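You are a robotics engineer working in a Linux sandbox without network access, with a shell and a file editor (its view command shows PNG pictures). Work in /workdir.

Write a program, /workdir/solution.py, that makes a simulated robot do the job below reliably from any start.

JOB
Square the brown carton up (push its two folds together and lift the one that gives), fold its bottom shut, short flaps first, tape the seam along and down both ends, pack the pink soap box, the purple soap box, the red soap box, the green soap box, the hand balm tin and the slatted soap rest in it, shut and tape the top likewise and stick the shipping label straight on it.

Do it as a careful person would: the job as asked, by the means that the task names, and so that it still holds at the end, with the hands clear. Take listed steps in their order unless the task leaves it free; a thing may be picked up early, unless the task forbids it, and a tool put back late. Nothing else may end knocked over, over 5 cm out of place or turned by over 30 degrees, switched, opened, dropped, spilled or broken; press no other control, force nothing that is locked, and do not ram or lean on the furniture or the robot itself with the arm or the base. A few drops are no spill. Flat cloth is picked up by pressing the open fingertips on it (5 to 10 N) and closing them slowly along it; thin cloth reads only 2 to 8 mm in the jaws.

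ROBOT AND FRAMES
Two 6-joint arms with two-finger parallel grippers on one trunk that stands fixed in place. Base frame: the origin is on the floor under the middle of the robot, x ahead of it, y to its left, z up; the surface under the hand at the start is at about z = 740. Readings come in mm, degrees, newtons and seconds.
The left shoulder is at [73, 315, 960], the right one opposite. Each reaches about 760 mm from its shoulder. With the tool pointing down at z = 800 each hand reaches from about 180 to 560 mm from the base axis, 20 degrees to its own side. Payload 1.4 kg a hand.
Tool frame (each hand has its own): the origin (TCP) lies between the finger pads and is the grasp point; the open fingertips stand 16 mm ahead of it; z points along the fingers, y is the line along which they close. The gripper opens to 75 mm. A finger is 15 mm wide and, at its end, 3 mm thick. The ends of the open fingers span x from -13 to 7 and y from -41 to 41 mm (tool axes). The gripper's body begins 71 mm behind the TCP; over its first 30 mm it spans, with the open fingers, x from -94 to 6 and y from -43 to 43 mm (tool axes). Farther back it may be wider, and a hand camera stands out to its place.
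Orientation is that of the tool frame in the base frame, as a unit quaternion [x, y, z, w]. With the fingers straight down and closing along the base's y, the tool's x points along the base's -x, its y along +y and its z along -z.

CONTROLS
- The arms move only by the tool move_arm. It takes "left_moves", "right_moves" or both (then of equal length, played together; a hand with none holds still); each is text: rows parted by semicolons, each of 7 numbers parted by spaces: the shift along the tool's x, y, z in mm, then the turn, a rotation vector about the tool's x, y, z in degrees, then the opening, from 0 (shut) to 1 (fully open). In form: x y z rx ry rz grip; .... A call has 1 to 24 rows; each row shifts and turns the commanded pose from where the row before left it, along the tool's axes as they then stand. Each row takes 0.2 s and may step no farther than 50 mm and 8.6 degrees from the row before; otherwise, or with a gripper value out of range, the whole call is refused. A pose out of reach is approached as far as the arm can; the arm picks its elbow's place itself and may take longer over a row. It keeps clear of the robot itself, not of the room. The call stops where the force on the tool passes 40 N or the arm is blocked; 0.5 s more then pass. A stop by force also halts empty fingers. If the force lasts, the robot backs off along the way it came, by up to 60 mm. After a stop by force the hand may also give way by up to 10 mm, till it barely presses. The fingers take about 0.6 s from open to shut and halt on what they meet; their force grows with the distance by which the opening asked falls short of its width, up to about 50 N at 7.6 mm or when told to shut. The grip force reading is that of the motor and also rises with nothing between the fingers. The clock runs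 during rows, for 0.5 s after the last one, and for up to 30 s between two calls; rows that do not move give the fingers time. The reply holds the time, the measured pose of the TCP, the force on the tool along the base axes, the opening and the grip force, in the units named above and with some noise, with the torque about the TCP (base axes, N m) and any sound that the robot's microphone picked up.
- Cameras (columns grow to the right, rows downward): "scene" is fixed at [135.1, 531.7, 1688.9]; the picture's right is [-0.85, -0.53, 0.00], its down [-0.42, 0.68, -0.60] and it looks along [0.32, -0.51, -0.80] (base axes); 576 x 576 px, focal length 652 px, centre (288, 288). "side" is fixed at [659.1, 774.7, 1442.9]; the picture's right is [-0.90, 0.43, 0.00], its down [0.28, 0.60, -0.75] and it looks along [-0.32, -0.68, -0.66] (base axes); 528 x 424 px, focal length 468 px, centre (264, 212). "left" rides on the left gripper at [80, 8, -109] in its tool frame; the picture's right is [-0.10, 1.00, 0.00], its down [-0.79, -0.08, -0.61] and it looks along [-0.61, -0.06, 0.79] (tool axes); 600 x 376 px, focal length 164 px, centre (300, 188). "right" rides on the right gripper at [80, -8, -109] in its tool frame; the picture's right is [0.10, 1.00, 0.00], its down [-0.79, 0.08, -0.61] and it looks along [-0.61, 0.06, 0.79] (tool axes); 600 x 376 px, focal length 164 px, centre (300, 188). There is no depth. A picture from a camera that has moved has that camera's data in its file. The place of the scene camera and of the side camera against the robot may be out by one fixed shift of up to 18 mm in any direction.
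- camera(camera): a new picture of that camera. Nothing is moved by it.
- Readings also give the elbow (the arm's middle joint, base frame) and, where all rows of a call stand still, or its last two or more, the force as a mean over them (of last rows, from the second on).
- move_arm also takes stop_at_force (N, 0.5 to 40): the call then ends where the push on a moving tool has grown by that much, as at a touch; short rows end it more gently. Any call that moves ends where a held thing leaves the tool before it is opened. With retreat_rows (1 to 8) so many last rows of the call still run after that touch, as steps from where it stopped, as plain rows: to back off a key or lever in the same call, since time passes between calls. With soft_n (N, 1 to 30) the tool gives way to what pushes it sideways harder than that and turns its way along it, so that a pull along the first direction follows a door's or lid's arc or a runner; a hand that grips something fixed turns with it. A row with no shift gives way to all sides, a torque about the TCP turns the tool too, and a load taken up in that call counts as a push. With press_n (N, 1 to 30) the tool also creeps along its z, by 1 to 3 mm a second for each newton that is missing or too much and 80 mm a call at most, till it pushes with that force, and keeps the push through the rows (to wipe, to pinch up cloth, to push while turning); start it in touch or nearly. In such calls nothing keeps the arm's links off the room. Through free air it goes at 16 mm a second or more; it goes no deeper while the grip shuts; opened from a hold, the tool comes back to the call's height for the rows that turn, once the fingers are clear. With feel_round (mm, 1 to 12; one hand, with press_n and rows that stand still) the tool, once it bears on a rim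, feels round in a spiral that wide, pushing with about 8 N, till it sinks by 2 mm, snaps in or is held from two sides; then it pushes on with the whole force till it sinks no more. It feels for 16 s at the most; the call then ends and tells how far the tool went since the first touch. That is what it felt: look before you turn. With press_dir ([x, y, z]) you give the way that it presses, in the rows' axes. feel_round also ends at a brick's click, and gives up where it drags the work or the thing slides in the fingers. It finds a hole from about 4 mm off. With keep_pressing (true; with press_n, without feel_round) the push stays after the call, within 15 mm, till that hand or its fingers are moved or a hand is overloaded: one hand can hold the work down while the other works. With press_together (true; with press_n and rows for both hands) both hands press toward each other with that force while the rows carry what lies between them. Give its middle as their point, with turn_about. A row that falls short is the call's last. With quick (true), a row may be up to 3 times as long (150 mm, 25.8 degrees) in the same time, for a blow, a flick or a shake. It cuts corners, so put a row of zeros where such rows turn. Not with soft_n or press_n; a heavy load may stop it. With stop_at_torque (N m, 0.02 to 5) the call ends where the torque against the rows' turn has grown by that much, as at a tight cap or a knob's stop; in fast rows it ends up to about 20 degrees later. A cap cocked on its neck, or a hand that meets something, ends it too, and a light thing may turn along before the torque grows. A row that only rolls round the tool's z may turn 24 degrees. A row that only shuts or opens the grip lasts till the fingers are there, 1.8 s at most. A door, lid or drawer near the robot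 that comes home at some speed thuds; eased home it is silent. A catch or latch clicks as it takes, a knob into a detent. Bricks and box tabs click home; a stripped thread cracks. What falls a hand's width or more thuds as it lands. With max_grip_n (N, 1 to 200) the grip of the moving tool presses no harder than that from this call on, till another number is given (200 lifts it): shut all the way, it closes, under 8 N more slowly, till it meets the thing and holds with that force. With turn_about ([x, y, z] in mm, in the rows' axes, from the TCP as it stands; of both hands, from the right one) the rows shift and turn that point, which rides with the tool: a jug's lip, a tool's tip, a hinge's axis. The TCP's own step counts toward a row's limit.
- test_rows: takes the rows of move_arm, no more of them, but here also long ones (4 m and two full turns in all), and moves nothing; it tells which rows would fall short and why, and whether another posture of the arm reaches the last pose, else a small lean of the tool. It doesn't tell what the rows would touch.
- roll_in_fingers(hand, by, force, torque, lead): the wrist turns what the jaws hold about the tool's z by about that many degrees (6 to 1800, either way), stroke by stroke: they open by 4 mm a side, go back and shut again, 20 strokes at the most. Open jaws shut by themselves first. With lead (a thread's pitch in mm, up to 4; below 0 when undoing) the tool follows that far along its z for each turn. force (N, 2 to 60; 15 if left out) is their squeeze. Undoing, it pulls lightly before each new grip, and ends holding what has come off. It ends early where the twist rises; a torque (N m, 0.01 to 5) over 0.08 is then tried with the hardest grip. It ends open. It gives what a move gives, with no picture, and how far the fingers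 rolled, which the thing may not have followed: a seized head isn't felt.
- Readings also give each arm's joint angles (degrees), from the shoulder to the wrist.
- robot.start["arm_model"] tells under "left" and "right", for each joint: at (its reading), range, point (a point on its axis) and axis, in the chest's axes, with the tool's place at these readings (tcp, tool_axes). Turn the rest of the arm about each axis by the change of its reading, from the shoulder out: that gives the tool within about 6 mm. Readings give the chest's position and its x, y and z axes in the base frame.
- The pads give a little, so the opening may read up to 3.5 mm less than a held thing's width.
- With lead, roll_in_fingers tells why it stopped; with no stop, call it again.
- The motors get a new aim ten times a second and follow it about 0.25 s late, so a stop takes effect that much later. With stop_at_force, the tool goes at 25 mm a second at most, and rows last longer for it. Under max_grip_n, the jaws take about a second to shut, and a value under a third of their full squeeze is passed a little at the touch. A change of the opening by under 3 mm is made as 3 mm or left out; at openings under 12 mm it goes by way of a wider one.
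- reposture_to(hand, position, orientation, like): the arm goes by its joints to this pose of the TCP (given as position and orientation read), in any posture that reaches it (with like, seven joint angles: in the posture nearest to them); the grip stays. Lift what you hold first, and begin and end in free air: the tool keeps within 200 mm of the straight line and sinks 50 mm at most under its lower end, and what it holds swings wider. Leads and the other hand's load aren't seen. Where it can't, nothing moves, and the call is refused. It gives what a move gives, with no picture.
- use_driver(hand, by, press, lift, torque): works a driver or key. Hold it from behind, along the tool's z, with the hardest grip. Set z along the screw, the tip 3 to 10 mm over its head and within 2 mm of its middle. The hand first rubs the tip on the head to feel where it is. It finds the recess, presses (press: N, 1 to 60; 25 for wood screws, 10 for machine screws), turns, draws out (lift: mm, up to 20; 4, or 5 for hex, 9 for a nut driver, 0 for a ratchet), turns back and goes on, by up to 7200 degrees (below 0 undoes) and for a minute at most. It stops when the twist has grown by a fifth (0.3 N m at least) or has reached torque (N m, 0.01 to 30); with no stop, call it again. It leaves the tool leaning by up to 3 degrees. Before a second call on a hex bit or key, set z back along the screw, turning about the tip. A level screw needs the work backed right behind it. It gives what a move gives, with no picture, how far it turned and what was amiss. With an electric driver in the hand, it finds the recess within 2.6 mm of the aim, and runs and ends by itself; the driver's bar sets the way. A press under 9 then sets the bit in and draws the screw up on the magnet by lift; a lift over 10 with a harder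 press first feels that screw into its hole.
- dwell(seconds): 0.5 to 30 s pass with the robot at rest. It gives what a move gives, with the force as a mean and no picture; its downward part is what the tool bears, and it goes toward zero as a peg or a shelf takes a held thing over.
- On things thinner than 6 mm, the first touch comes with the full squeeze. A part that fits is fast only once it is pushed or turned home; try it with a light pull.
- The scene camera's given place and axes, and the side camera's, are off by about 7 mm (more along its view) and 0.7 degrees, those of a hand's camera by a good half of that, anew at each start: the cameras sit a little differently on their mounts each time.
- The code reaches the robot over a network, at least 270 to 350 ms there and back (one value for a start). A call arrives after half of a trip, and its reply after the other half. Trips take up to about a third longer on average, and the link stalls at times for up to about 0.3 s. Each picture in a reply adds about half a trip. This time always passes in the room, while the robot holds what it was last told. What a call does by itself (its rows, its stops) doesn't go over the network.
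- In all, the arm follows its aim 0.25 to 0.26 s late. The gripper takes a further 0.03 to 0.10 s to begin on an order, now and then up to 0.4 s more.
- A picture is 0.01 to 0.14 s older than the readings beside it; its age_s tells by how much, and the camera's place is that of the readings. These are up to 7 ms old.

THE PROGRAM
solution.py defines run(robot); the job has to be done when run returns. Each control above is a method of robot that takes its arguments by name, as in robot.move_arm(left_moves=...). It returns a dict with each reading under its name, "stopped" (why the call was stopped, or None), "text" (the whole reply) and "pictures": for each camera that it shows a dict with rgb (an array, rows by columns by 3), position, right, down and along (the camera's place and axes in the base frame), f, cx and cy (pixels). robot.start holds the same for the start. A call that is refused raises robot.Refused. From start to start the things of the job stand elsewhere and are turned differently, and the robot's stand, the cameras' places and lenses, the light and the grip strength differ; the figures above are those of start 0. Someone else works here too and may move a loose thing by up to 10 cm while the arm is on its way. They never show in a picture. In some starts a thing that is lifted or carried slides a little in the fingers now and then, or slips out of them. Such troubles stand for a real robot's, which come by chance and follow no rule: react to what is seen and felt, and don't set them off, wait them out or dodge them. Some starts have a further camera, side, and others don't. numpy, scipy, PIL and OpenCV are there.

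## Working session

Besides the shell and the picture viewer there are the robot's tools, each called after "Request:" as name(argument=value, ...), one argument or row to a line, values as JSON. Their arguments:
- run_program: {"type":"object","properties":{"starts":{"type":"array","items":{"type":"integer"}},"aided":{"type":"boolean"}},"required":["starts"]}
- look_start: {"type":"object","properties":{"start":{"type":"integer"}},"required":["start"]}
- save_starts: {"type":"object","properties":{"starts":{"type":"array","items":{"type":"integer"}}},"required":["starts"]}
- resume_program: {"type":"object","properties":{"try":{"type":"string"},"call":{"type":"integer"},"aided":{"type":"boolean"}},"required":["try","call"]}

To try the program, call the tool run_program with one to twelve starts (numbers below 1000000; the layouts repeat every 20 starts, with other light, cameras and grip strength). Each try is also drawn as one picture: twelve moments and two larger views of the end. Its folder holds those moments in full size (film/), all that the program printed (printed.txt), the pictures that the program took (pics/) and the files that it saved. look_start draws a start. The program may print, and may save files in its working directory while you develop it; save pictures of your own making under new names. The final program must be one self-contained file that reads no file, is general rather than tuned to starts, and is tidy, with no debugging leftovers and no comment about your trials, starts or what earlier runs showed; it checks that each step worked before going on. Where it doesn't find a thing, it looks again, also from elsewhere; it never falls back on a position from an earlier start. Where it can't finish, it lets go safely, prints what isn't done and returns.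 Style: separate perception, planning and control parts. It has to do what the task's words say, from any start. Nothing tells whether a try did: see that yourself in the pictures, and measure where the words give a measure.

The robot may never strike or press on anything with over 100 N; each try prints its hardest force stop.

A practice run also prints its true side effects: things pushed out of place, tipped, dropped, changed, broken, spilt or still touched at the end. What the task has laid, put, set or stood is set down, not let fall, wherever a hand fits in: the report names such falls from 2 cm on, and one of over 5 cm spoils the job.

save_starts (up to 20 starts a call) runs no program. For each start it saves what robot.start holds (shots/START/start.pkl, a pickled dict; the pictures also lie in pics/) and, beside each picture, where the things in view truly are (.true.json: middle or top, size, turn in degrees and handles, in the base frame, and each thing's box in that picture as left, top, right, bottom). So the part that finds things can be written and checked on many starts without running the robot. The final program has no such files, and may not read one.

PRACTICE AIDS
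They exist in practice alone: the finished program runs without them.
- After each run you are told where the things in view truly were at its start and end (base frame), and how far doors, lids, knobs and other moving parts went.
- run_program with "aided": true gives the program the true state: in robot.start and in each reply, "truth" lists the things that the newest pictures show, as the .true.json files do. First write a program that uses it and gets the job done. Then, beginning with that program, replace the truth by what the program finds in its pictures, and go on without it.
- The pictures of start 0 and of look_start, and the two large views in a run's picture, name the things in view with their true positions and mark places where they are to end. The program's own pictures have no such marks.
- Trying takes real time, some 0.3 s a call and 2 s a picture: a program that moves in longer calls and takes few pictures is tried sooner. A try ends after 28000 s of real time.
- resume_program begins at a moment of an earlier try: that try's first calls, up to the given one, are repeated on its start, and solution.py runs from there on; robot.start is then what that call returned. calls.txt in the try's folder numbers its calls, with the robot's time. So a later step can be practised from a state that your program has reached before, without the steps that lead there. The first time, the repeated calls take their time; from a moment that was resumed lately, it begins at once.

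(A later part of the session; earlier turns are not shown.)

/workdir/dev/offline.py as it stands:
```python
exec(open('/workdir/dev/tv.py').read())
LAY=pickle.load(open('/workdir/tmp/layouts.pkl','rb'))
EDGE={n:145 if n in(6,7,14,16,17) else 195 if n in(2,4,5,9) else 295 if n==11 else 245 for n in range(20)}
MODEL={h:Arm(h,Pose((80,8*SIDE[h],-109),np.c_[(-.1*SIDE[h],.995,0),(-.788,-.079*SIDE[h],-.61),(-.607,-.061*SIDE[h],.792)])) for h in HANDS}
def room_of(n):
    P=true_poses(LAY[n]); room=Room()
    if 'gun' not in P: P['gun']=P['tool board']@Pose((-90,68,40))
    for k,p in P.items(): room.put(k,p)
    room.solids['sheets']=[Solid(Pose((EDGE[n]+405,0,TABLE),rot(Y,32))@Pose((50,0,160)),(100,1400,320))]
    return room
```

Request:
resume_program(
  try="097_start407",
  call=285,
)

```text
start 407: the program ran to its end; ended at 1104 s after 239 calls; force stops 0; side effects: none; picture: runs/099_start407/film.png
truly, at the start (base frame, mm): brown carton middle [293.0, 27.0, 742.0], turned -97.0 degrees; pink soap box middle [250.0, 331.0, 766.0], turned -78.0 degrees; brown carton inside top [248.0, 32.0, 823.0], turned -97.0 degrees; purple soap box middle [264.0, 242.0, 766.0], turned -80.0 degrees; red soap box middle [362.0, 348.0, 766.0], turned -82.0 degrees; green soap box middle [376.0, 260.0, 766.0], turned -84.0 degrees; hand balm tin middle [460.0, 366.0, 763.0], turned -81.0 degrees; slatted soap rest middle [490.0, 278.0, 760.0], turned 9.0 degrees; shipping label middle [429.0, -467.0, 826.0], turned -79.0 degrees; brown carton left wall middle [296.0, 57.0, 748.0], turned to 2.0 degrees (shut 90.0, open 0.0); brown carton left bottom flap middle [210.0, 67.0, 748.0], turned to 0.0 degrees (shut 90.0, open 0.0); brown carton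 front bottom flap middle [202.0, 38.0, 742.0], turned to 0.0 degrees (shut 90.0, open 0.0); brown carton left top flap middle [383.0, 46.0, 748.0], turned to 0.0 degrees (shut 90.0, open 0.0); brown carton front top flap middle [383.0, 16.0, 742.0], turned to 0.0 degrees (shut 90.0, open 0.0); brown carton back wall middle [273.0, -132.0, 751.0], turned to 178.0 degrees (shut 90.0, open 0.0); brown carton back bottom flap middle [182.0, -121.0, 751.0], turned to 0.0 degrees (shut 90.0, open 0.0)
truly, at the end (base frame, mm): brown carton middle [316.0, 56.0, 792.0], turned 60.0 degrees; pink soap box middle [364.0, -22.0, 763.0], turned 150.0 degrees; brown carton inside top [387.0, 15.0, 748.0], turned 60.0 degrees; purple soap box middle [411.0, 59.0, 763.0], turned -30.0 degrees; red soap box middle [361.0, -23.0, 794.0], turned 150.0 degrees; green soap box middle [409.0, 61.0, 794.0], turned -30.0 degrees; hand balm tin middle [359.0, -28.0, 821.0], turned -165.0 degrees; slatted soap rest middle [409.0, 62.0, 819.0], turned 61.0 degrees; shipping label middle [429.0, -467.0, 826.0], turned -79.0 degrees; brown carton right top flap middle [444.0, 114.0, 880.0], turned to 1.2 degrees (shut 90.0, open 0.0); brown carton front top flap middle [316.0, 56.0, 884.0], turned to -0.1 degrees (shut 90.0, open 0.0); brown carton back top flap middle [461.0, -20.0, 884.0], turned to 0.7 degrees (shut 90.0, open 0.0); brown carton left top flap middle [333.0, -78.0, 880.0], turned to 1.1 degrees (shut 90.0, open 0.0); brown carton right wall middle [445.0, 115.0, 792.0], turned to 87.6 degrees (shut 90.0, open 0.0); brown carton back wall middle [461.0, -20.0, 792.0], turned to 92.4 degrees (shut 90.0, open 0.0); brown carton right bottom flap middle [426.0, 79.0, 746.0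], turned to 90.0 degrees (shut 90.0, open 0.0)
truly, parts that move: brown carton left wall turns from 90 (shut) to 0 (open) degrees: 2 at the start, 2 to 87.6 on the way, 87.6 at the end; brown carton left bottom flap turns from 90 (shut) to 0 (open) degrees: 0 at the start, 0 to 90.1 on the way, 90 at the end; brown carton front bottom flap turns from 90 (shut) to 0 (open) degrees: 0 at the start, 0 to 90.3 on the way, 90.2 at the end; brown carton left top flap turns from 90 (shut) to 0 (open) degrees: 0 at the start, 0 to 1.1 on the way, 1.1 at the end; brown carton front top flap turns from 90 (shut) to 0 (open) degrees: 0 at the start, -0.1 to 0 on the way, -0.1 at the end; brown carton back wall turns from 90 (shut) to 0 (open) degrees: 178 at the start, 92.4 to 178 on the way, 92.4 at the end; brown carton back bottom flap turns from 90 (shut) to 0 (open) degrees: 0 at the start, 0 to 90.3 on the way, 90.3 at the end; brown carton right top flap turns from 90 (shut) to 0 (open) degrees: 1.2 at the start, 1.2 to 1.2 on the way, 1.2 at the end
pack the pink soap box: another thing has come close to the pink soap box
pack the red soap box: another thing has come close to the red soap box
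pack the hand balm tin: the slatted soap rest isn't under the fingers
```

```bash
cd /workdir; grep -v "standing\|TRUE\|tight" runs/099_start407/log.txt | cut -c1-200
```

```text
== 13 pack the pink soap box [285] t=607.4 real 0
   CROWD purple soap box (262,241,10.1) [-5.1 28.5  0. ]
   parting purple soap box [262.  241.5 782. ] [-5.1 28.5  0. ]
   purple soap box (262,242,10.0) z11 up1 sure 1.00 
   level -1.0206851709385774 [ 1.7 -5.9 -2. ]
   dragged [-1.3 25.6 -1.6]
   purple soap box (259,270,10.0) z11 up1 sure 0.98 
   CROWDED, moved by [-2.7 28.8  0. ]
   pick pink soap box -2.66
   pink soap box (251,331,12.0) z11 up1 sure 0.70 
!! [298] Trouble('another thing has come close to the pink soap box') ['st:2874', 'step:2548', 'pack:2535', 'take_for_packing:2517']
   pink soap box (249,330,11.7) z11 up1 sure 0.97 
   purple soap box (259,270,9.9) z11 up1 sure 0.98 
   red soap box (360,348,8.0) z11 up1 sure 1.00 
   green soap box (374,260,6.0) z11 up1 sure 1.00 
   hand balm tin (459,365,8.9) z11 up1 sure 0.92 
   slatted soap rest (488,282,8.8) z11 up1 sure 0.84 
   pick pink soap box -2.66
   parting pink soap box [248.7 329.8 782. ] [ 46.4 -12.4   0. ]
   pink soap box (247,330,11.6) z11 up1 sure 0.63 
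   level -1.6433056790627916 [-7.   1.7 -1.3]
   dragged [34.3 -7.4 -1.1]
   pink soap box (287,324,11.4) z11 up1 sure 1.00 
   pick pink soap box -1.10
   parting pink soap box [287.3 323.8 782. ] [ 0. 24.  0.]
   pink soap box (286,323,11.1) z11 up1 sure 0.80 
   level -1.204247222566778 [-1.  -6.  -1.7]
   dragged [-1.5 24.6 -1.2]
   pink soap box (285,350,9.1) z11 up1 sure 1.00 
   pick pink soap box -1.24
   pink soap box (285,349,9.2) z11 up1 sure 1.00 
   pick pink soap box 1.00
   pink soap box (299,447,-60.0) z0 up1 sure 1.00 
   pink soap box (357,-32,59.6) z8 up1 sure 0.70 
== 14 pack the purple soap box [367] t=778.0 real 199
   pick purple soap box -2.53
   purple soap box (263,263,9.3) z11 up1 sure 1.00 
   pick purple soap box 1.00
   purple soap box (301,446,-60.5) z0 up1 sure 1.00 
   purple soap box (409,57,59.7) z8 up1 sure 1.00 
== 15 pack the red soap box [398] t=843.7 real 280
   CROWD green soap box (374,260,6.0) [-3.5 33.3  0. ]
   parting green soap box [373.7 259.5 782. ] [-3.5 33.3  0. ]
   green soap box (374,259,5.9) z11 up1 sure 1.00 
   level -0.3523176594800361 [ 1.  -6.6 -2. ]
   dragged [-4.6 35.2 -1.7]
   green soap box (368,297,5.7) z11 up1 sure 1.00 
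   CROWDED, moved by [-5.3 38.   0. ]
   pick red soap box 0.70
   red soap box (367,352,6.0) z11 up1 sure 0.95 
!! [412] Trouble('another thing has come close to the red soap box') ['st:2874', 'step:2548', 'pack:2535', 'take_for_packing:2511']
   red soap box (368,353,6.2) z11 up1 sure 1.00 
   green soap box (368,299,5.8) z11 up1 sure 1.00 
   hand balm tin (459,365,8.9) z11 up1 sure 0.88 
   slatted soap rest (488,278,8.9) z11 up1 sure 0.89 
   pick red soap box -0.72
   parting red soap box [368.1 352.6 782. ] [ 6.2 23.2  0. ]
   red soap box (368,353,6.3) z11 up1 sure 1.00 
   level -0.30389005699089466 [-1.8 -6.5 -2. ]
   dragged [ 3.2 20.1 -1.7]
   red soap box (373,376,5.9) z11 up1 sure 1.00 
   pick red soap box 0.19
   red soap box (372,376,5.8) z11 up1 sure 0.95 
   red soap box (359,-25,59.4) z39 up1 sure 0.94 
== 16 pack the green soap box [456] t=965.7 real 432
   pick green soap box 1.00
   green soap box (368,298,5.6) z11 up1 sure 1.00 
   green soap box (408,59,60.3) z39 up1 sure 0.90 
== 17 pack the hand balm tin [473] t=1002.0 real 483
   CROWD slatted soap rest (488,278,8.9) [-5.5 34.7  0. ]
   parting slatted soap rest [488.3 277.9 770. ] [-5.5 34.7  0. ]
   slatted soap rest (488,277,8.7) z11 up1 sure 0.96 
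   level -8.21009746939319 [ 1.3 -7.1 -9.2]
!! [478] Trouble("the slatted soap rest isn't under the fingers") ['st:2871']
   slatted soap rest (436,281,9.2) z11 up1 sure 0.90 
   pick hand balm tin 1.00
   hand balm tin (457,366,8.9) z11 up1 sure 0.97 
   hand balm tin (357,-31,60.0) z70 up1 sure 0.90 
== 18 pack the slatted soap rest [506] t=1071.3 real 561
   pick slatted soap rest 1.00
   slatted soap rest (436,279,9.4) z11 up1 sure 1.00 
   slatted soap rest (408,60,60.6) z70 up1 sure 0.83 
== END [524] t=1103.9 real 606
```

```bash
cd /workdir; grep -n "rest" runs/097_start407/log.txt | grep -v TRUE | cut -c1-160 | tail -8; ./dr 2>&1 | tail -30; ./mk final; python3 dev/lint.py; wc solution.py
```

```text
99:   slatted soap rest (488,277,9.3) z11 up1 sure 0.97 
140:== 18 pack the slatted soap rest [411] t=857.6 real 1231
141:   pick slatted soap rest 1.00
142:   slatted soap rest (488,278,8.8) z11 up1 sure 1.00 
144:   slatted soap rest (399,47,60.6) z70 up1 sure 0.61 
    log('==',step.__name__); keep={k:r.poses[k] for k in GOODS}; step(cell); [cell.room.put(k,v) for k,v in keep.items() if step is find_goods]; O={k:Solids(v) for k,v in cell.room.solids.items() if k not in('carton','table','gun','goods') and v and k not in G
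                                                                 ~~~~^^^^^^
  File "<string>", line 368, in step
  File "<string>", line 355, in pack
  File "<string>", line 331, in take_for_packing
  File "<string>", line 267, in pick_up
  File "/workdir/src/e_find.py", line 144, in find_beside
    found = {name: find_item(views, room, name, room.poses[name], NEARBY) for name in names}
                   ~~~~~~~~~^^^^^^^^^^^^^^^^^^^^^^^^^^^^^^^^^^^^^^^^^^^^^
  File "/workdir/src/e_find.py", line 122, in find_item
    spot, sure = round_about(start, span)
                 ~~~~~~~~~~~^^^^^^^^^^^^^
  File "/workdir/src/e_find.py", line 115, in round_about
    spot, _, sure = max((find(views, lambda spot: shape(spot @ attitude), start, span, turns, others, taken=taken)
                    ~~~^^^^^^^^^^^^^^^^^^^^^^^^^^^^^^^^^^^^^^^^^^^^^^^^^^^^^^^^^^^^^^^^^^^^^^^^^^^^^^^^^^^^^^^^^^^
                         for shape in guises(name)), key=lambda result: result[2])
                         ^^^^^^^^^^^^^^^^^^^^^^^^^^^^^^^^^^^^^^^^^^^^^^^^^^^^^^^^^
  File "/workdir/src/e_find.py", line 115, in <genexpr>
    spot, _, sure = max((find(views, lambda spot: shape(spot @ attitude), start, span, turns, others, taken=taken)
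                         ~~~~^^^^^^^^^^^^^^^^^^^^^^^^^^^^^^^^^^^^^^^^^^^^^^^^^^^^^^^^^^^^^^^^^^^^^^^^^^^^^^^^^^^^^
  File "/workdir/src/e_find.py", line 55, in find
    found = [fitted(guess, more[0])] if span <= NEARBY else []
             ~~~~~~^^^^^^^^^^^^^^^^
  File "/workdir/src/e_find.py", line 52, in fitted
    pose, fit = settle(views, shape, start, others, reaches, numbers, more_spread)
                ~~~~~~^^^^^^^^^^^^^^^^^^^^^^^^^^^^^^^^^^^^^^^^^^^^^^^^^^^^^^^^^^^^
  File "/workdir/src/e_find.py", line 33, in settle
    cameras = [view.camera for view in views]
               ^^^^^^^^^^^
AttributeError: 'NoneType' object has no attribute 'camera'
undefined set()
spacing 19
spacing 518
  2688  15808 129075 solution.py
```

```bash
cd /workdir; cat dr; grep -n "confirm\|def view\|\.view" dev/dry*.py | cut -c1-200
```

```text
#!/bin/bash
cd /workdir; (python3 dev/dryrun.py 0 1 2 3 4 5 6 7 8 9 > tmp/d1.txt 2>&1 & python3 dev/dryrun.py 10 11 12 13 14 15 16 17 18 19 > tmp/d2.txt 2>&1; wait); cat tmp/d1.txt tmp/d2.txt | cut -c1-260
19:    find_held_gun=lambda v,g,*a:(g,1); tape_contrast=lambda *a:np.ones(3); cell.view=lambda h:None; cell.note_lying=cell.note_standing=lambda *a:1; cell.look_for=lambda *a,**k:0; cell.finder=lambda
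```

```bash
cd /workdir; sed -i '19s/find_held_gun=lambda/find_beside=lambda *a:[]; find_held_gun=lambda/' dev/dryrun.py; ./dr 2>&1 | tail -40; ./mk final; python3 dev/lint.py; md5sum solution.py; cp solution.py tmp/final_v2.py
```

```text
                ~~~~~~^^^^^^^^^^^^^^^^^^^^^^^^^^^^^^^^^^^^^^^^^^^^^^^^^^^^^^^^^^^^
  File "/workdir/src/e_find.py", line 33, in settle
    cameras = [view.camera for view in views]
               ^^^^^^^^^^^
AttributeError: 'NoneType' object has no attribute 'camera'
Traceback (most recent call last):
  File "/workdir/dev/dryrun.py", line 37, in <module>
    if n!='-v': dry(int(n),'-v' in sys.argv)
                ~~~^^^^^^^^^^^^^^^^^^^^^^^^^
  File "/workdir/dev/dryrun.py", line 24, in dry
    log('==',step.__name__); keep={k:r.poses[k] for k in GOODS}; step(cell); [cell.room.put(k,v) for k,v in keep.items() if step is find_goods]; O={k:Solids(v) for k,v in cell.room.solids.items() if k not in('carton','table','gun','goods') and v and k not in G
                                                                 ~~~~^^^^^^
  File "<string>", line 368, in step
  File "<string>", line 355, in pack
  File "<string>", line 331, in take_for_packing
  File "<string>", line 267, in pick_up
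  File "/workdir/src/e_find.py", line 144, in find_beside
    found = {name: find_item(views, room, name, room.poses[name], NEARBY) for name in names}
                   ~~~~~~~~~^^^^^^^^^^^^^^^^^^^^^^^^^^^^^^^^^^^^^^^^^^^^^
  File "/workdir/src/e_find.py", line 122, in find_item
    spot, sure = round_about(start, span)
                 ~~~~~~~~~~~^^^^^^^^^^^^^
  File "/workdir/src/e_find.py", line 115, in round_about
    spot, _, sure = max((find(views, lambda spot: shape(spot @ attitude), start, span, turns, others, taken=taken)
                    ~~~^^^^^^^^^^^^^^^^^^^^^^^^^^^^^^^^^^^^^^^^^^^^^^^^^^^^^^^^^^^^^^^^^^^^^^^^^^^^^^^^^^^^^^^^^^^
  File "/workdir/src/e_find.py", line 115, in <genexpr>
    spot, _, sure = max((find(views, lambda spot: shape(spot @ attitude), start, span, turns, others, taken=taken)
                         ~~~~^^^^^^^^^^^^^^^^^^^^^^^^^^^^^^^^^^^^^^^^^^^^^^^^^^^^^^^^^^^^^^^^^^^^^^^^^^^^^^^^^^^^^
  File "/workdir/src/e_find.py", line 55, in find
    found = [fitted(guess, more[0])] if span <= NEARBY else []
             ~~~~~~^^^^^^^^^^^^^^^^
  File "/workdir/src/e_find.py", line 52, in fitted
    pose, fit = settle(views, shape, start, others, reaches, numbers, more_spread)
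                ~~~~~~^^^^^^^^^^^^^^^^^^^^^^^^^^^^^^^^^^^^^^^^^^^^^^^^^^^^^^^^^^^^
  File "/workdir/src/e_find.py", line 33, in settle
    cameras = [view.camera for view in views]
               ^^^^^^^^^^^
AttributeError: 'NoneType' object has no attribute 'camera'
undefined set()
spacing 19
spacing 518
b5e374e11e6b3cbd7395ee862af614ef  solution.py
```

```bash
cd /workdir; sed -n 1,22p dev/dryrun.py | cut -c1-260
```

```text
"""kinematic dry run on a layout: perfect arms, vision replaced by expectation. python3 dev/dryrun.py 3 16"""
exec(open('/workdir/dev/offline.py').read())
from dry import Fake
import glob
for _f in sorted(glob.glob('/workdir/src/[j-x]_*.py')): exec(open(_f).read().replace('raise Trouble(','Trouble(').replace('span < 340','True'))
import tools
TIGHT={}
def log_tight(cell,hand,goal,opening,held):
    for tag,P in (('from',cell.arms.pose(hand)),('to',goal)):
        B=np.vstack([arm_balls(hand,P,max(cell.arms.width(hand),opening or 0)),placed(P,held)])
        g,n=min((Solids(s).gap(B),n) for n,s in cell.room.solids.items() if s)
        if g<12: TIGHT.setdefault((tag,hand,n,sys._getframe(2).f_code.co_name,sys._getframe(3).f_code.co_name),[]).append(round(g))
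def dry(n,verbose=False):
    global log,truth,keep_view,log_things,log_gun,log_label,true_error,find_thing,find_held_gun,tape_contrast
    log=print if verbose else (lambda *a:None); truth=keep_view=log_things=log_gun=log_label=true_error=lambda *a:None
    f=Fake(tools.load(n)); f.start['pictures']=tools.load(n)['pictures']; cell=Cell(f); r=room_of(n)
    r.solids['sheets']=[Solid(Pose((EDGE[n]+(403 if n==16 else 440),0,TABLE),rot(Y,32))@Pose((50,0,160)),(100,1400,320))]
    r.solids['wall']=wall_solids(r.poses['tool board']); cell.room.poses.update(r.poses); cell.room.solids.update(r.solids); C=r.poses['carton']; cell.set_lying(upright(C.p,wrap(C.yaw,180)),2)
    find_beside=lambda *a:[]; find_held_gun=lambda v,g,*a:(g,1); tape_contrast=lambda *a:np.ones(3); cell.view=lambda h:None; cell.note_lying=cell.note_standing=lambda *a:1; cell.look_for=lambda *a,**k:0; cell.finder=lambda *a,**k:(lambda *a:1); find_thing=lam
    if 'dry_patch' in globals(): dry_patch(cell)
    cell.arms.go('left',parked('left')); cell.arms.go('right',parked('right')); out=[]
    for step in STEPS[1:]:
```

```bash
cd /workdir; sed -i 's/    global log,truth,/    global find_beside,log,truth,/' dev/dryrun.py; ./dr 2>&1 | tail -40; ./mk final; python3 dev/lint.py; md5sum solution.py; cp solution.py tmp/final_v2.py
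```

```text
0 | fold_long_f m-0 g99 a27 | fetch_gun m-0 g4to a36 | tape_seam m-0 g2to a16 | tape_seam m10 g2to a15 | 512s
1 | fold_long_f m-0 g99 a27 | fetch_gun m-0 g4to a44 | tape_seam m-0 g1to a16 | tape_seam m10 g1to a18 | 512s
2 | fold_long_f m-0 g99 a27 | fetch_gun m-0 g4to a50 | tape_seam m-0 g1to a16 | tape_seam m10 g2to a15 | 536s
3 | fold_long_f m-0 g99 a27 | fetch_gun m-0 g4to a36 | tape_seam m-0 g1to a16 | tape_seam m10 g1to a18 | 513s
4 | fetch_gun m6 g5to a38 | tape_seam m4 g2to a16 | tape_seam m10 g2to a15 | stick_label m3 g-3la a62 | 529s
5 | fold_long_f m-0 g99 a27 | fetch_gun m-0 g4to a38 | tape_seam m-0 g2to a16 | tape_seam m10 g2to a18 | stick_label m1 g-3la a61 | 521s
6 | fetch_gun m15 g4to a52 | tape_seam m10 g1to a23 | tape_seam m10 g1to a15 | return_gun m10 g2to a99 | 536s
7 | square_up m10 g0ro a94 | fetch_gun m10 g4to a39 | tape_seam m10 g1to a23 | tape_seam m10 g1to a15 | 547s
8 | fold_long_f m-0 g99 a27 | fetch_gun m-0 g3to a37 | tape_seam m-0 g0to a16 | tape_seam m10 g-0to a15 | 514s
9 | fold_long_f m-0 g99 a27 | fetch_gun m-0 g4to a48 | tape_seam m-0 g1to a20 | tape_seam m10 g1to a15 | 528s
from left carton sight_gun run_tape 20 11 11
to right robot peel_label stick_label 2 6 10
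from right wall bring_gun sight_gun 6 10 12
to right wall peel_label stick_label 1 6 6
from right wall lay_label stick_label 2 -2 6
10 | fold_long_f m-0 g99 a27 | fetch_gun m-0 g3to a50 | tape_seam m-0 g1to a16 | tape_seam m10 g1to a15 | 510s
11 | fold_long_f m-0 g99 a27 | fetch_gun m-0 g3to a38 | tape_seam m-0 g0to a16 | tape_seam m10 g1to a18 | return_gun m2 g6to a99 | 520s
12 | fold_long_f m-0 g99 a27 | fetch_gun m-0 g4to a40 | tape_seam m-0 g2to a16 | tape_seam m10 g2to a18 | 524s
13 | fold_long_f m-0 g99 a27 | fetch_gun m-0 g3to a41 | tape_seam m-0 g1to a20 | tape_seam m10 g1to a18 | 511s
14 | fetch_gun m4 g5to a38 | tape_seam m10 g2to a23 | tape_seam m10 g2to a15 | return_gun m3 g7to a99 | 543s
15 | fold_long_f m-0 g99 a27 | fetch_gun m-0 g4to a38 | tape_seam m-0 g1to a16 | pack the sl m13 g5go a90 | tape_seam m10 g1to a18 | 514s
16 | fetch_gun m3 g4to a39 | tape_seam m10 g2to a19 | tape_seam m10 g-4ro a19 | stick_label m3 g-2la a65 | 547s
17 | square_up m10 g-1ro a93 | stand_up m5 g1ro a99 | fetch_gun m4 g5to a39 | tape_seam m10 g2to a23 | tape_seam m10 g2to a15 | 543s
18 | fold_long_f m-0 g99 a27 | fetch_gun m-0 g3to a41 | tape_seam m-0 g1to a20 | tape_seam m10 g1to a18 | 515s
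19 | fold_long_f m-0 g99 a27 | fetch_gun m-0 g4to a36 | tape_seam m-0 g1to a16 | tape_seam m10 g1to a18 | 521s
from left carton sight_gun run_tape 20 11 11
from right wall bring_gun sight_gun 2 12 12
to right robot peel_label stick_label 2 8 12
to right robot tumble stand_up 2 7 8
undefined set()
spacing 19
spacing 518
b5e374e11e6b3cbd7395ee862af614ef  solution.py
```

Request:
run_program(
  starts=[501,503,505,507,508,509,511,513,514,516,517,518],
)

```text
start 501: the program ran to its end; ended at 1123 s after 526 calls; force stops 0; side effects: none; picture: runs/100_start501/film.png
truly, at the start (base frame, mm): brown carton middle [395.0, 35.0, 742.0], turned -87.0 degrees; pink soap box middle [390.0, 321.0, 766.0], turned -88.0 degrees; brown carton inside top [351.0, 33.0, 823.0], turned -87.0 degrees; purple soap box middle [389.0, 231.0, 766.0], turned -90.0 degrees; red soap box middle [503.0, 320.0, 766.0], turned -92.0 degrees; green soap box middle [502.0, 230.0, 766.0], turned -94.0 degrees; hand balm tin middle [603.0, 321.0, 763.0], turned -91.0 degrees; slatted soap rest middle [618.0, 229.0, 760.0], turned -1.0 degrees; shipping label middle [536.0, -460.0, 826.0], turned -87.0 degrees; brown carton back bottom flap middle [312.0, -129.0, 751.0], turned to 0.0 degrees (shut 90.0, open 0.0); brown carton front bottom flap middle [304.0, 30.0, 742.0], turned to 0.0 degrees (shut 90.0, open 0.0); brown carton left bottom flap middle [307.0, 61.0, 748.0], turned to 0.0 degrees (shut 90.0, open 0.0); brown carton back wall middle [403.0, -125.0, 751.0], turned to 178.0 degrees (shut 90.0, open 0.0); brown carton left wall middle [394.0, 65.0, 748.0], turned to 2.0 degrees (shut 90.0, open 0.0); brown carton back top flap middle [494.0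, -121.0, 751.0], turned to 0.0 degrees (shut 90.0, open 0.0); order board middle [503.0, 275.0, 745.0], turned -91.0 degrees
truly, at the end (base frame, mm): brown carton middle [463.0, -69.0, 792.0], turned -151.0 degrees; pink soap box middle [461.0, 26.0, 763.0], turned -63.0 degrees; brown carton inside top [423.0, 2.0, 748.0], turned -151.0 degrees; purple soap box middle [381.0, -27.0, 763.0], turned 117.0 degrees; red soap box middle [463.0, 26.0, 794.0], turned -63.0 degrees; green soap box middle [383.0, -25.0, 794.0], turned 117.0 degrees; hand balm tin middle [471.0, 29.0, 821.0], turned -48.0 degrees; slatted soap rest middle [384.0, -25.0, 819.0], turned -153.0 degrees; shipping label middle [408.0, 30.0, 845.0], turned -62.0 degrees; red tape gun middle [492.0, -324.0, 780.0], turned 4.0 degrees; packing tool board middle [498.0, -400.0, 745.0], turned -87.0 degrees; order board middle [503.0, 275.0, 745.0], turned -91.0 degrees; label feeder middle [562.0, -459.0, 788.0], turned -87.0 degrees; brown carton right top flap middle [361.0, -33.0, 839.0], turned to 90.0 degrees (shut 90.0, open 0.0); brown carton back wall middle [382.0, 73.0, 792.0], turned to 90.1 degrees (shut 90.0, open 0.0); brown carton right wall middle [325.0, -53.0, 792.0], turned to 89.9 degrees (shut 90.0, open 0.0)
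truly, parts that move: brown carton back bottom flap turns from 90 (shut) to 0 (open) degrees: 0 at the start, -9.1 to 90.4 on the way, 90 at the end; brown carton front bottom flap turns from 90 (shut) to 0 (open) degrees: 0 at the start, -1.8 to 90.3 on the way, 90 at the end; brown carton left bottom flap turns from 90 (shut) to 0 (open) degrees: 0 at the start, 0 to 155.2 on the way, 89.7 at the end; brown carton back wall turns from 90 (shut) to 0 (open) degrees: 178 at the start, 45 to 178 on the way, 90.1 at the end; brown carton left wall turns from 90 (shut) to 0 (open) degrees: 2 at the start, 2 to 135 on the way, 89.9 at the end; brown carton back top flap turns from 90 (shut) to 0 (open) degrees: 0 at the start, -0.5 to 90.3 on the way, 90.2 at the end; brown carton front top flap turns from 90 (shut) to 0 (open) degrees: 0 at the start, -4.8 to 90.3 on the way, 90.2 at the end; brown carton right wall turns from 90 (shut) to 0 (open) degrees: 2 at the start, 2 to 135 on the way, 89.9 at the end
The carton is packed, taped and labelled.

start 503: the program ran to its end; ended at 1117 s after 530 calls; force stops 0; side effects: none; picture: runs/100_start503/film.png
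truly, at the start (base frame, mm): brown carton middle [388.0, 60.0, 742.0], turned -88.0 degrees; pink soap box middle [342.0, 325.0, 766.0], turned -79.0 degrees; brown carton inside top [344.0, 58.0, 823.0], turned -88.0 degrees; purple soap box middle [355.0, 236.0, 766.0], turned -81.0 degrees; red soap box middle [454.0, 340.0, 766.0], turned -83.0 degrees; green soap box middle [467.0, 251.0, 766.0], turned -85.0 degrees; hand balm tin middle [553.0, 356.0, 763.0], turned -82.0 degrees; slatted soap rest middle [581.0, 267.0, 760.0], turned 8.0 degrees; shipping label middle [521.0, -464.0, 826.0], turned -95.0 degrees; brown carton back bottom flap middle [302.0, -103.0, 751.0], turned to 0.0 degrees (shut 90.0, open 0.0); brown carton front bottom flap middle [297.0, 57.0, 742.0], turned to 0.0 degrees (shut 90.0, open 0.0); brown carton left bottom flap middle [300.0, 87.0, 748.0], turned to 0.0 degrees (shut 90.0, open 0.0); order board middle [460.0, 296.0, 745.0], turned -82.0 degrees; brown carton back wall middle [394.0, -100.0, 751.0], turned to 178.0 degrees (shut 90.0, open 0.0); brown carton left wall middle [388.0, 90.0, 748.0], turned to 2.0 degrees (shut 90.0, open 0.0); brown carton back top flap middle [485.0, -97.0, 751.0], turned to 0.0 degrees (shut 90.0, open 0.0)
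truly, at the end (base frame, mm): brown carton middle [482.0, -52.0, 792.0], turned -150.0 degrees; pink soap box middle [481.0, 43.0, 763.0], turned -61.0 degrees; brown carton inside top [441.0, 18.0, 748.0], turned -150.0 degrees; purple soap box middle [402.0, -10.0, 763.0], turned 118.0 degrees; red soap box middle [483.0, 42.0, 794.0], turned -62.0 degrees; green soap box middle [405.0, -8.0, 794.0], turned 119.0 degrees; hand balm tin middle [489.0, 46.0, 821.0], turned -47.0 degrees; slatted soap rest middle [406.0, -8.0, 819.0], turned -152.0 degrees; shipping label middle [454.0, -7.0, 845.0], turned -61.0 degrees; red tape gun middle [494.0, -323.0, 780.0], turned -4.0 degrees; order board middle [460.0, 296.0, 745.0], turned -82.0 degrees; packing tool board middle [488.0, -399.0, 745.0], turned -95.0 degrees; label feeder middle [543.0, -466.0, 788.0], turned -95.0 degrees; brown carton back wall middle [400.0, 89.0, 792.0], turned to 90.1 degrees (shut 90.0, open 0.0); brown carton back top flap middle [420.0, 54.0, 843.0], turned to 90.2 degrees (shut 90.0, open 0.0); brown carton right top flap middle [379.0, -17.0, 839.0], turned to 89.9 degrees (shut 90.0, open 0.0)
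truly, parts that move: brown carton back bottom flap turns from 90 (shut) to 0 (open) degrees: 0 at the start, -14 to 90.4 on the way, 90 at the end; brown carton front bottom flap turns from 90 (shut) to 0 (open) degrees: 0 at the start, -0.5 to 90.3 on the way, 90 at the end; brown carton left bottom flap turns from 90 (shut) to 0 (open) degrees: 0 at the start, 0 to 151 on the way, 89.7 at the end; brown carton back wall turns from 90 (shut) to 0 (open) degrees: 178 at the start, 45 to 178 on the way, 90.1 at the end; brown carton left wall turns from 90 (shut) to 0 (open) degrees: 2 at the start, 2 to 135 on the way, 89.9 at the end; brown carton back top flap turns from 90 (shut) to 0 (open) degrees: 0 at the start, -0.2 to 90.3 on the way, 90.2 at the end; brown carton front top flap turns from 90 (shut) to 0 (open) degrees: 0 at the start, -0.2 to 90.3 on the way, 90.2 at the end; brown carton right wall turns from 90 (shut) to 0 (open) degrees: 2 at the start, 2 to 135 on the way, 89.9 at the end
The carton is packed, taped and labelled.

start 505: the program ran to its end; ended at 1096 s after 527 calls; force stops 0; side effects: none; picture: runs/100_start505/film.png
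truly, at the start (base frame, mm): brown carton middle [372.0, 100.0, 742.0], turned -90.0 degrees; pink soap box middle [402.0, 293.0, 766.0], turned 6.0 degrees; brown carton inside top [327.0, 100.0, 823.0], turned -90.0 degrees; purple soap box middle [492.0, 297.0, 766.0], turned 4.0 degrees; red soap box middle [397.0, 406.0, 766.0], turned 2.0 degrees; green soap box middle [487.0, 410.0, 766.0], turned 0.0 degrees; hand balm tin middle [391.0, 506.0, 763.0], turned 3.0 degrees; slatted soap rest middle [482.0, 526.0, 760.0], turned 93.0 degrees; shipping label middle [440.0, -424.0, 826.0], turned -100.0 degrees; brown carton back bottom flap middle [281.0, -60.0, 751.0], turned to 0.0 degrees (shut 90.0, open 0.0); brown carton front bottom flap middle [281.0, 100.0, 742.0], turned to 0.0 degrees (shut 90.0, open 0.0); brown carton left bottom flap middle [285.0, 130.0, 748.0], turned to 0.0 degrees (shut 90.0, open 0.0); brown carton back wall middle [372.0, -60.0, 751.0], turned to 178.0 degrees (shut 90.0, open 0.0); brown carton left wall middle [372.0, 130.0, 748.0], turned to 2.0 degrees (shut 90.0, open 0.0); brown carton back top flap middle [463.0, -60.0, 751.0], turned to 0.0 degrees (shut 90.0, open 0.0); brown carton front top flap middle [463.0, 100.0, 742.0], turned to 0.0 degrees (shut 90.0, open 0.0)
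truly, at the end (base frame, mm): brown carton middle [493.0, -71.0, 792.0], turned -141.0 degrees; pink soap box middle [478.0, 21.0, 763.0], turned 127.0 degrees; purple soap box middle [407.0, -41.0, 763.0], turned -53.0 degrees; red soap box middle [476.0, 22.0, 794.0], turned -53.0 degrees; green soap box middle [410.0, -40.0, 794.0], turned 127.0 degrees; hand balm tin middle [483.0, 26.0, 821.0], turned 51.0 degrees; slatted soap rest middle [409.0, -39.0, 819.0], turned -143.0 degrees; shipping label middle [419.0, 18.0, 845.0], turned -52.0 degrees; red tape gun middle [422.0, -282.0, 780.0], turned -10.0 degrees; packing tool board middle [416.0, -357.0, 745.0], turned -100.0 degrees; label feeder middle [466.0, -428.0, 788.0], turned -100.0 degrees; order board middle [442.0, 408.0, 745.0], turned 3.0 degrees; brown carton right wall middle [355.0, -77.0, 792.0], turned to 89.9 degrees (shut 90.0, open 0.0); brown carton right top flap middle [387.0, -51.0, 839.0], turned to 89.9 degrees (shut 90.0, open 0.0); brown carton back wall middle [391.0, 57.0, 792.0], turned to 90.1 degrees (shut 90.0, open 0.0); brown carton back top flap middle [416.0, 25.0, 843.0], turned to 90.2 degrees (shut 90.0, open 0.0)
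truly, parts that move: brown carton back bottom flap turns from 90 (shut) to 0 (open) degrees: 0 at the start, -19.1 to 90.4 on the way, 90 at the end; brown carton front bottom flap turns from 90 (shut) to 0 (open) degrees: 0 at the start, -0.3 to 90.3 on the way, 90 at the end; brown carton left bottom flap turns from 90 (shut) to 0 (open) degrees: 0 at the start, 0 to 153.3 on the way, 89.7 at the end; brown carton back wall turns from 90 (shut) to 0 (open) degrees: 178 at the start, 45 to 178 on the way, 90.1 at the end; brown carton left wall turns from 90 (shut) to 0 (open) degrees: 2 at the start, 2 to 135 on the way, 89.9 at the end; brown carton back top flap turns from 90 (shut) to 0 (open) degrees: 0 at the start, 0 to 90.3 on the way, 90.2 at the end; brown carton front top flap turns from 90 (shut) to 0 (open) degrees: 0 at the start, -3.8 to 90.3 on the way, 90.2 at the end; brown carton right bottom flap turns from 90 (shut) to 0 (open) degrees: -0 at the start, -0 to 157.5 on the way, 89.7 at the end
The carton is packed, taped and labelled.

start 507: the program ran to its end; ended at 1226 s after 585 calls; force stops 0; side effects: none; picture: runs/100_start507/film.png
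truly, at the start (base frame, mm): brown carton middle [293.0, 27.0, 742.0], turned -97.0 degrees; pink soap box middle [250.0, 331.0, 766.0], turned -78.0 degrees; brown carton inside top [248.0, 32.0, 823.0], turned -97.0 degrees; purple soap box middle [264.0, 242.0, 766.0], turned -80.0 degrees; red soap box middle [362.0, 348.0, 766.0], turned -82.0 degrees; green soap box middle [376.0, 260.0, 766.0], turned -84.0 degrees; hand balm tin middle [460.0, 366.0, 763.0], turned -81.0 degrees; slatted soap rest middle [490.0, 278.0, 760.0], turned 9.0 degrees; shipping label middle [429.0, -467.0, 826.0], turned -79.0 degrees; brown carton back wall middle [273.0, -132.0, 751.0], turned to 178.0 degrees (shut 90.0, open 0.0); brown carton left wall middle [296.0, 57.0, 748.0], turned to 2.0 degrees (shut 90.0, open 0.0); brown carton back bottom flap middle [182.0, -121.0, 751.0], turned to 0.0 degrees (shut 90.0, open 0.0); brown carton front bottom flap middle [202.0, 38.0, 742.0], turned to 0.0 degrees (shut 90.0, open 0.0); order board middle [368.0, 304.0, 745.0], turned -81.0 degrees; brown carton left bottom flap middle [210.0, 67.0, 748.0], turned to 0.0 degrees (shut 90.0, open 0.0); brown carton back top flap middle [364.0, -143.0, 751.0], turned to 0.0 degrees (shut 90.0, open 0.0)
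truly, at the end (base frame, mm): brown carton middle [454.0, -41.0, 792.0], turned -151.0 degrees; pink soap box middle [451.0, 56.0, 763.0], turned -62.0 degrees; brown carton inside top [415.0, 30.0, 748.0], turned -151.0 degrees; purple soap box middle [379.0, 7.0, 763.0], turned 118.0 degrees; red soap box middle [450.0, 55.0, 794.0], turned -62.0 degrees; green soap box middle [374.0, 8.0, 794.0], turned 117.0 degrees; hand balm tin middle [461.0, 62.0, 821.0], turned -48.0 degrees; slatted soap rest middle [376.0, 8.0, 819.0], turned -152.0 degrees; shipping label middle [425.0, 1.0, 845.0], turned -63.0 degrees; red tape gun middle [367.0, -342.0, 780.0], turned 12.0 degrees; packing tool board middle [382.0, -413.0, 745.0], turned -79.0 degrees; order board middle [368.0, 304.0, 745.0], turned -81.0 degrees; label feeder middle [454.0, -462.0, 788.0], turned -79.0 degrees; brown carton back wall middle [375.0, 102.0, 792.0], turned to 90.1 degrees (shut 90.0, open 0.0); brown carton back top flap middle [395.0, 66.0, 843.0], turned to 90.2 degrees (shut 90.0, open 0.0); brown carton left top flap middle [477.0, 65.0, 839.0], turned to 89.9 degrees (shut 90.0, open 0.0)
truly, parts that move: brown carton back wall turns from 90 (shut) to 0 (open) degrees: 178 at the start, 45 to 178 on the way, 90.1 at the end; brown carton left wall turns from 90 (shut) to 0 (open) degrees: 2 at the start, 2 to 135 on the way, 89.9 at the end; brown carton back bottom flap turns from 90 (shut) to 0 (open) degrees: 0 at the start, -9.5 to 90.4 on the way, 90 at the end; brown carton front bottom flap turns from 90 (shut) to 0 (open) degrees: 0 at the start, 0 to 90.3 on the way, 90 at the end; brown carton left bottom flap turns from 90 (shut) to 0 (open) degrees: 0 at the start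, 0 to 152.9 on the way, 89.7 at the end; brown carton back top flap turns from 90 (shut) to 0 (open) degrees: 0 at the start, -0.3 to 90.3 on the way, 90.2 at the end; brown carton front top flap turns from 90 (shut) to 0 (open) degrees: 0 at the start, -0.6 to 90.3 on the way, 90.2 at the end; brown carton right top flap turns from 90 (shut) to 0 (open) degrees: -0 at the start, -0 to 91.3 on the way, 89.9 at the end
pack the red soap box: the red soap box has been moved
The carton is packed, taped and labelled.

start 508: the program ran to its end; ended at 1085 s after 526 calls; force stops 0; side effects: none; picture: runs/100_start508/film.png
truly, at the start (base frame, mm): brown carton middle [394.0, -37.0, 742.0], turned -89.0 degrees; pink soap box middle [335.0, 298.0, 766.0], turned -84.0 degrees; brown carton inside top [349.0, -38.0, 823.0], turned -89.0 degrees; purple soap box middle [339.0, 208.0, 766.0], turned -86.0 degrees; red soap box middle [448.0, 303.0, 766.0], turned -88.0 degrees; green soap box middle [452.0, 213.0, 766.0], turned -90.0 degrees; hand balm tin middle [548.0, 309.0, 763.0], turned -87.0 degrees; slatted soap rest middle [568.0, 218.0, 760.0], turned 3.0 degrees; shipping label middle [544.0, -510.0, 826.0], turned -79.0 degrees; brown carton left bottom flap middle [306.0, -9.0, 748.0], turned to 0.0 degrees (shut 90.0, open 0.0); brown carton front bottom flap middle [303.0, -39.0, 742.0], turned to 0.0 degrees (shut 90.0, open 0.0); brown carton left wall middle [393.0, -7.0, 748.0], turned to 2.0 degrees (shut 90.0, open 0.0); brown carton back bottom flap middle [306.0, -199.0, 751.0], turned to 0.0 degrees (shut 90.0, open 0.0); order board middle [450.0, 258.0, 745.0], turned -87.0 degrees; brown carton back wall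 middle [397.0, -197.0, 751.0], turned to 178.0 degrees (shut 90.0, open 0.0); brown carton left top flap middle [481.0, -5.0, 748.0], turned to 0.0 degrees (shut 90.0, open 0.0)
truly, at the end (base frame, mm): brown carton middle [465.0, -41.0, 792.0], turned -137.0 degrees; pink soap box middle [442.0, 48.0, 763.0], turned -49.0 degrees; purple soap box middle [378.0, -19.0, 763.0], turned 131.0 degrees; red soap box middle [442.0, 48.0, 794.0], turned -50.0 degrees; green soap box middle [377.0, -18.0, 794.0], turned 131.0 degrees; hand balm tin middle [451.0, 55.0, 821.0], turned -35.0 degrees; slatted soap rest middle [377.0, -19.0, 819.0], turned -139.0 degrees; shipping label middle [388.0, 37.0, 845.0], turned -49.0 degrees; red tape gun middle [485.0, -380.0, 780.0], turned 11.0 degrees; order board middle [450.0, 258.0, 745.0], turned -87.0 degrees; packing tool board middle [498.0, -456.0, 745.0], turned -79.0 degrees; brown carton back wall middle [354.0, 80.0, 792.0], turned to 90.1 degrees (shut 90.0, open 0.0); brown carton back top flap middle [382.0, 50.0, 843.0], turned to 90.2 degrees (shut 90.0, open 0.0); brown carton right wall middle [327.0, -56.0, 792.0], turned to 89.9 degrees (shut 90.0, open 0.0); brown carton right top flap middle [357.0, -28.0, 839.0], turned to 89.9 degrees (shut 90.0, open 0.0); brown carton left top flap middle [462.0, 68.0, 839.0], turned to 89.9 degrees (shut 90.0, open 0.0)
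truly, parts that move: brown carton left bottom flap turns from 90 (shut) to 0 (open) degrees: 0 at the start, 0 to 157.7 on the way, 89.7 at the end; brown carton front bottom flap turns from 90 (shut) to 0 (open) degrees: 0 at the start, -2.4 to 90.4 on the way, 90 at the end; brown carton left wall turns from 90 (shut) to 0 (open) degrees: 2 at the start, 2 to 135 on the way, 89.9 at the end; brown carton back bottom flap turns from 90 (shut) to 0 (open) degrees: 0 at the start, -9.2 to 90.4 on the way, 90 at the end; brown carton back wall turns from 90 (shut) to 0 (open) degrees: 178 at the start, 45 to 178 on the way, 90.1 at the end; brown carton left top flap turns from 90 (shut) to 0 (open) degrees: 0 at the start, 0 to 90 on the way, 89.9 at the end; brown carton front top flap turns from 90 (shut) to 0 (open) degrees: 0 at the start, -5.4 to 90.3 on the way, 90.2 at the end; brown carton back top flap turns from 90 (shut) to 0 (open) degrees: 0 at the start, -0.1 to 90.3 on the way, 90.2 at the end
The carton is packed, taped and labelled.

start 509: the program ran to its end; ended at 1261 s after 603 calls; force stops 3, the hardest at 48 N; side effects: none; picture: runs/100_start509/film.png
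truly, at the start (base frame, mm): brown carton middle [363.0, 51.0, 742.0], turned -89.0 degrees; pink soap box middle [291.0, 333.0, 766.0], turned -83.0 degrees; brown carton inside top [318.0, 50.0, 823.0], turned -89.0 degrees; purple soap box middle [298.0, 243.0, 766.0], turned -85.0 degrees; red soap box middle [404.0, 341.0, 766.0], turned -87.0 degrees; green soap box middle [410.0, 251.0, 766.0], turned -89.0 degrees; hand balm tin middle [503.0, 350.0, 763.0], turned -86.0 degrees; slatted soap rest middle [526.0, 260.0, 760.0], turned 4.0 degrees; shipping label middle [478.0, -448.0, 826.0], turned -85.0 degrees; brown carton front bottom flap middle [271.0, 49.0, 742.0], turned to 0.0 degrees (shut 90.0, open 0.0); brown carton back bottom flap middle [274.0, -110.0, 751.0], turned to 0.0 degrees (shut 90.0, open 0.0); order board middle [407.0, 296.0, 745.0], turned -86.0 degrees; brown carton left bottom flap middle [275.0, 80.0, 748.0], turned to 0.0 degrees (shut 90.0, open 0.0); brown carton back wall middle [365.0, -109.0, 751.0], turned to 178.0 degrees (shut 90.0, open 0.0); brown carton left wall middle [362.0, 81.0, 748.0], turned to 2.0 degrees (shut 90.0, open 0.0); brown carton front top flap middle [454.0, 52.0, 742.0], turned to 0.0 degrees (shut 90.0, open 0.0)
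truly, at the end (base frame, mm): brown carton middle [508.0, -24.0, 792.0], turned -153.0 degrees; pink soap box middle [512.0, 70.0, 763.0], turned -66.0 degrees; brown carton inside top [471.0, 49.0, 748.0], turned -153.0 degrees; purple soap box middle [426.0, 19.0, 763.0], turned 116.0 degrees; red soap box middle [511.0, 68.0, 794.0], turned -66.0 degrees; green soap box middle [430.0, 22.0, 794.0], turned 115.0 degrees; hand balm tin middle [522.0, 73.0, 821.0], turned -51.0 degrees; slatted soap rest middle [426.0, 21.0, 819.0], turned -155.0 degrees; shipping label middle [449.0, 75.0, 845.0], turned -64.0 degrees; red tape gun middle [419.0, -316.0, 780.0], turned 7.0 degrees; order board middle [407.0, 296.0, 745.0], turned -86.0 degrees; packing tool board middle [437.0, -390.0, 745.0], turned -85.0 degrees; label feeder middle [504.0, -446.0, 788.0], turned -85.0 degrees; brown carton back wall middle [433.0, 122.0, 792.0], turned to 90.1 degrees (shut 90.0, open 0.0); brown carton back top flap middle [452.0, 85.0, 843.0], turned to 90.2 degrees (shut 90.0, open 0.0); brown carton right top flap middle [407.0, 16.0, 839.0], turned to 90.0 degrees (shut 90.0, open 0.0)
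truly, parts that move: brown carton front bottom flap turns from 90 (shut) to 0 (open) degrees: 0 at the start, -0.5 to 90.3 on the way, 90 at the end; brown carton back bottom flap turns from 90 (shut) to 0 (open) degrees: 0 at the start, -18.9 to 90.4 on the way, 90 at the end; brown carton left bottom flap turns from 90 (shut) to 0 (open) degrees: 0 at the start, 0 to 152.7 on the way, 89.7 at the end; brown carton back wall turns from 90 (shut) to 0 (open) degrees: 178 at the start, 45 to 178 on the way, 90.1 at the end; brown carton left wall turns from 90 (shut) to 0 (open) degrees: 2 at the start, 2 to 135 on the way, 89.9 at the end; brown carton front top flap turns from 90 (shut) to 0 (open) degrees: 0 at the start, -8.3 to 90.3 on the way, 90.2 at the end; brown carton back top flap turns from 90 (shut) to 0 (open) degrees: 0 at the start, -0.4 to 90.3 on the way, 90.2 at the end; brown carton right wall turns from 90 (shut) to 0 (open) degrees: 2 at the start, 2 to 135 on the way, 89.9 at the end
fetch gun: a move ended early (stopped in row 11 (right hand): the held thing left the tool; the commanded pose is now the measured one)
The gun slipped out of the fingers.
fetch gun: a move ended early (stopped in row 4 (right hand): the force on the tool passed its limit at 48 N (the readings are from after the stop); the commanded pose is now the measured one)
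fetch gun: a move ended early (stopped in row 4 (right hand): the force on the tool passed its limit at 46 N (the readings are from after the stop); the commanded pose is now the measured one)
fetch gun: a move ended early (stopped in row 4 (right hand): the force on the tool passed its limit at 44 N (the readings are from after the stop); the commanded pose is now the measured one)
The carton is packed, taped and labelled.

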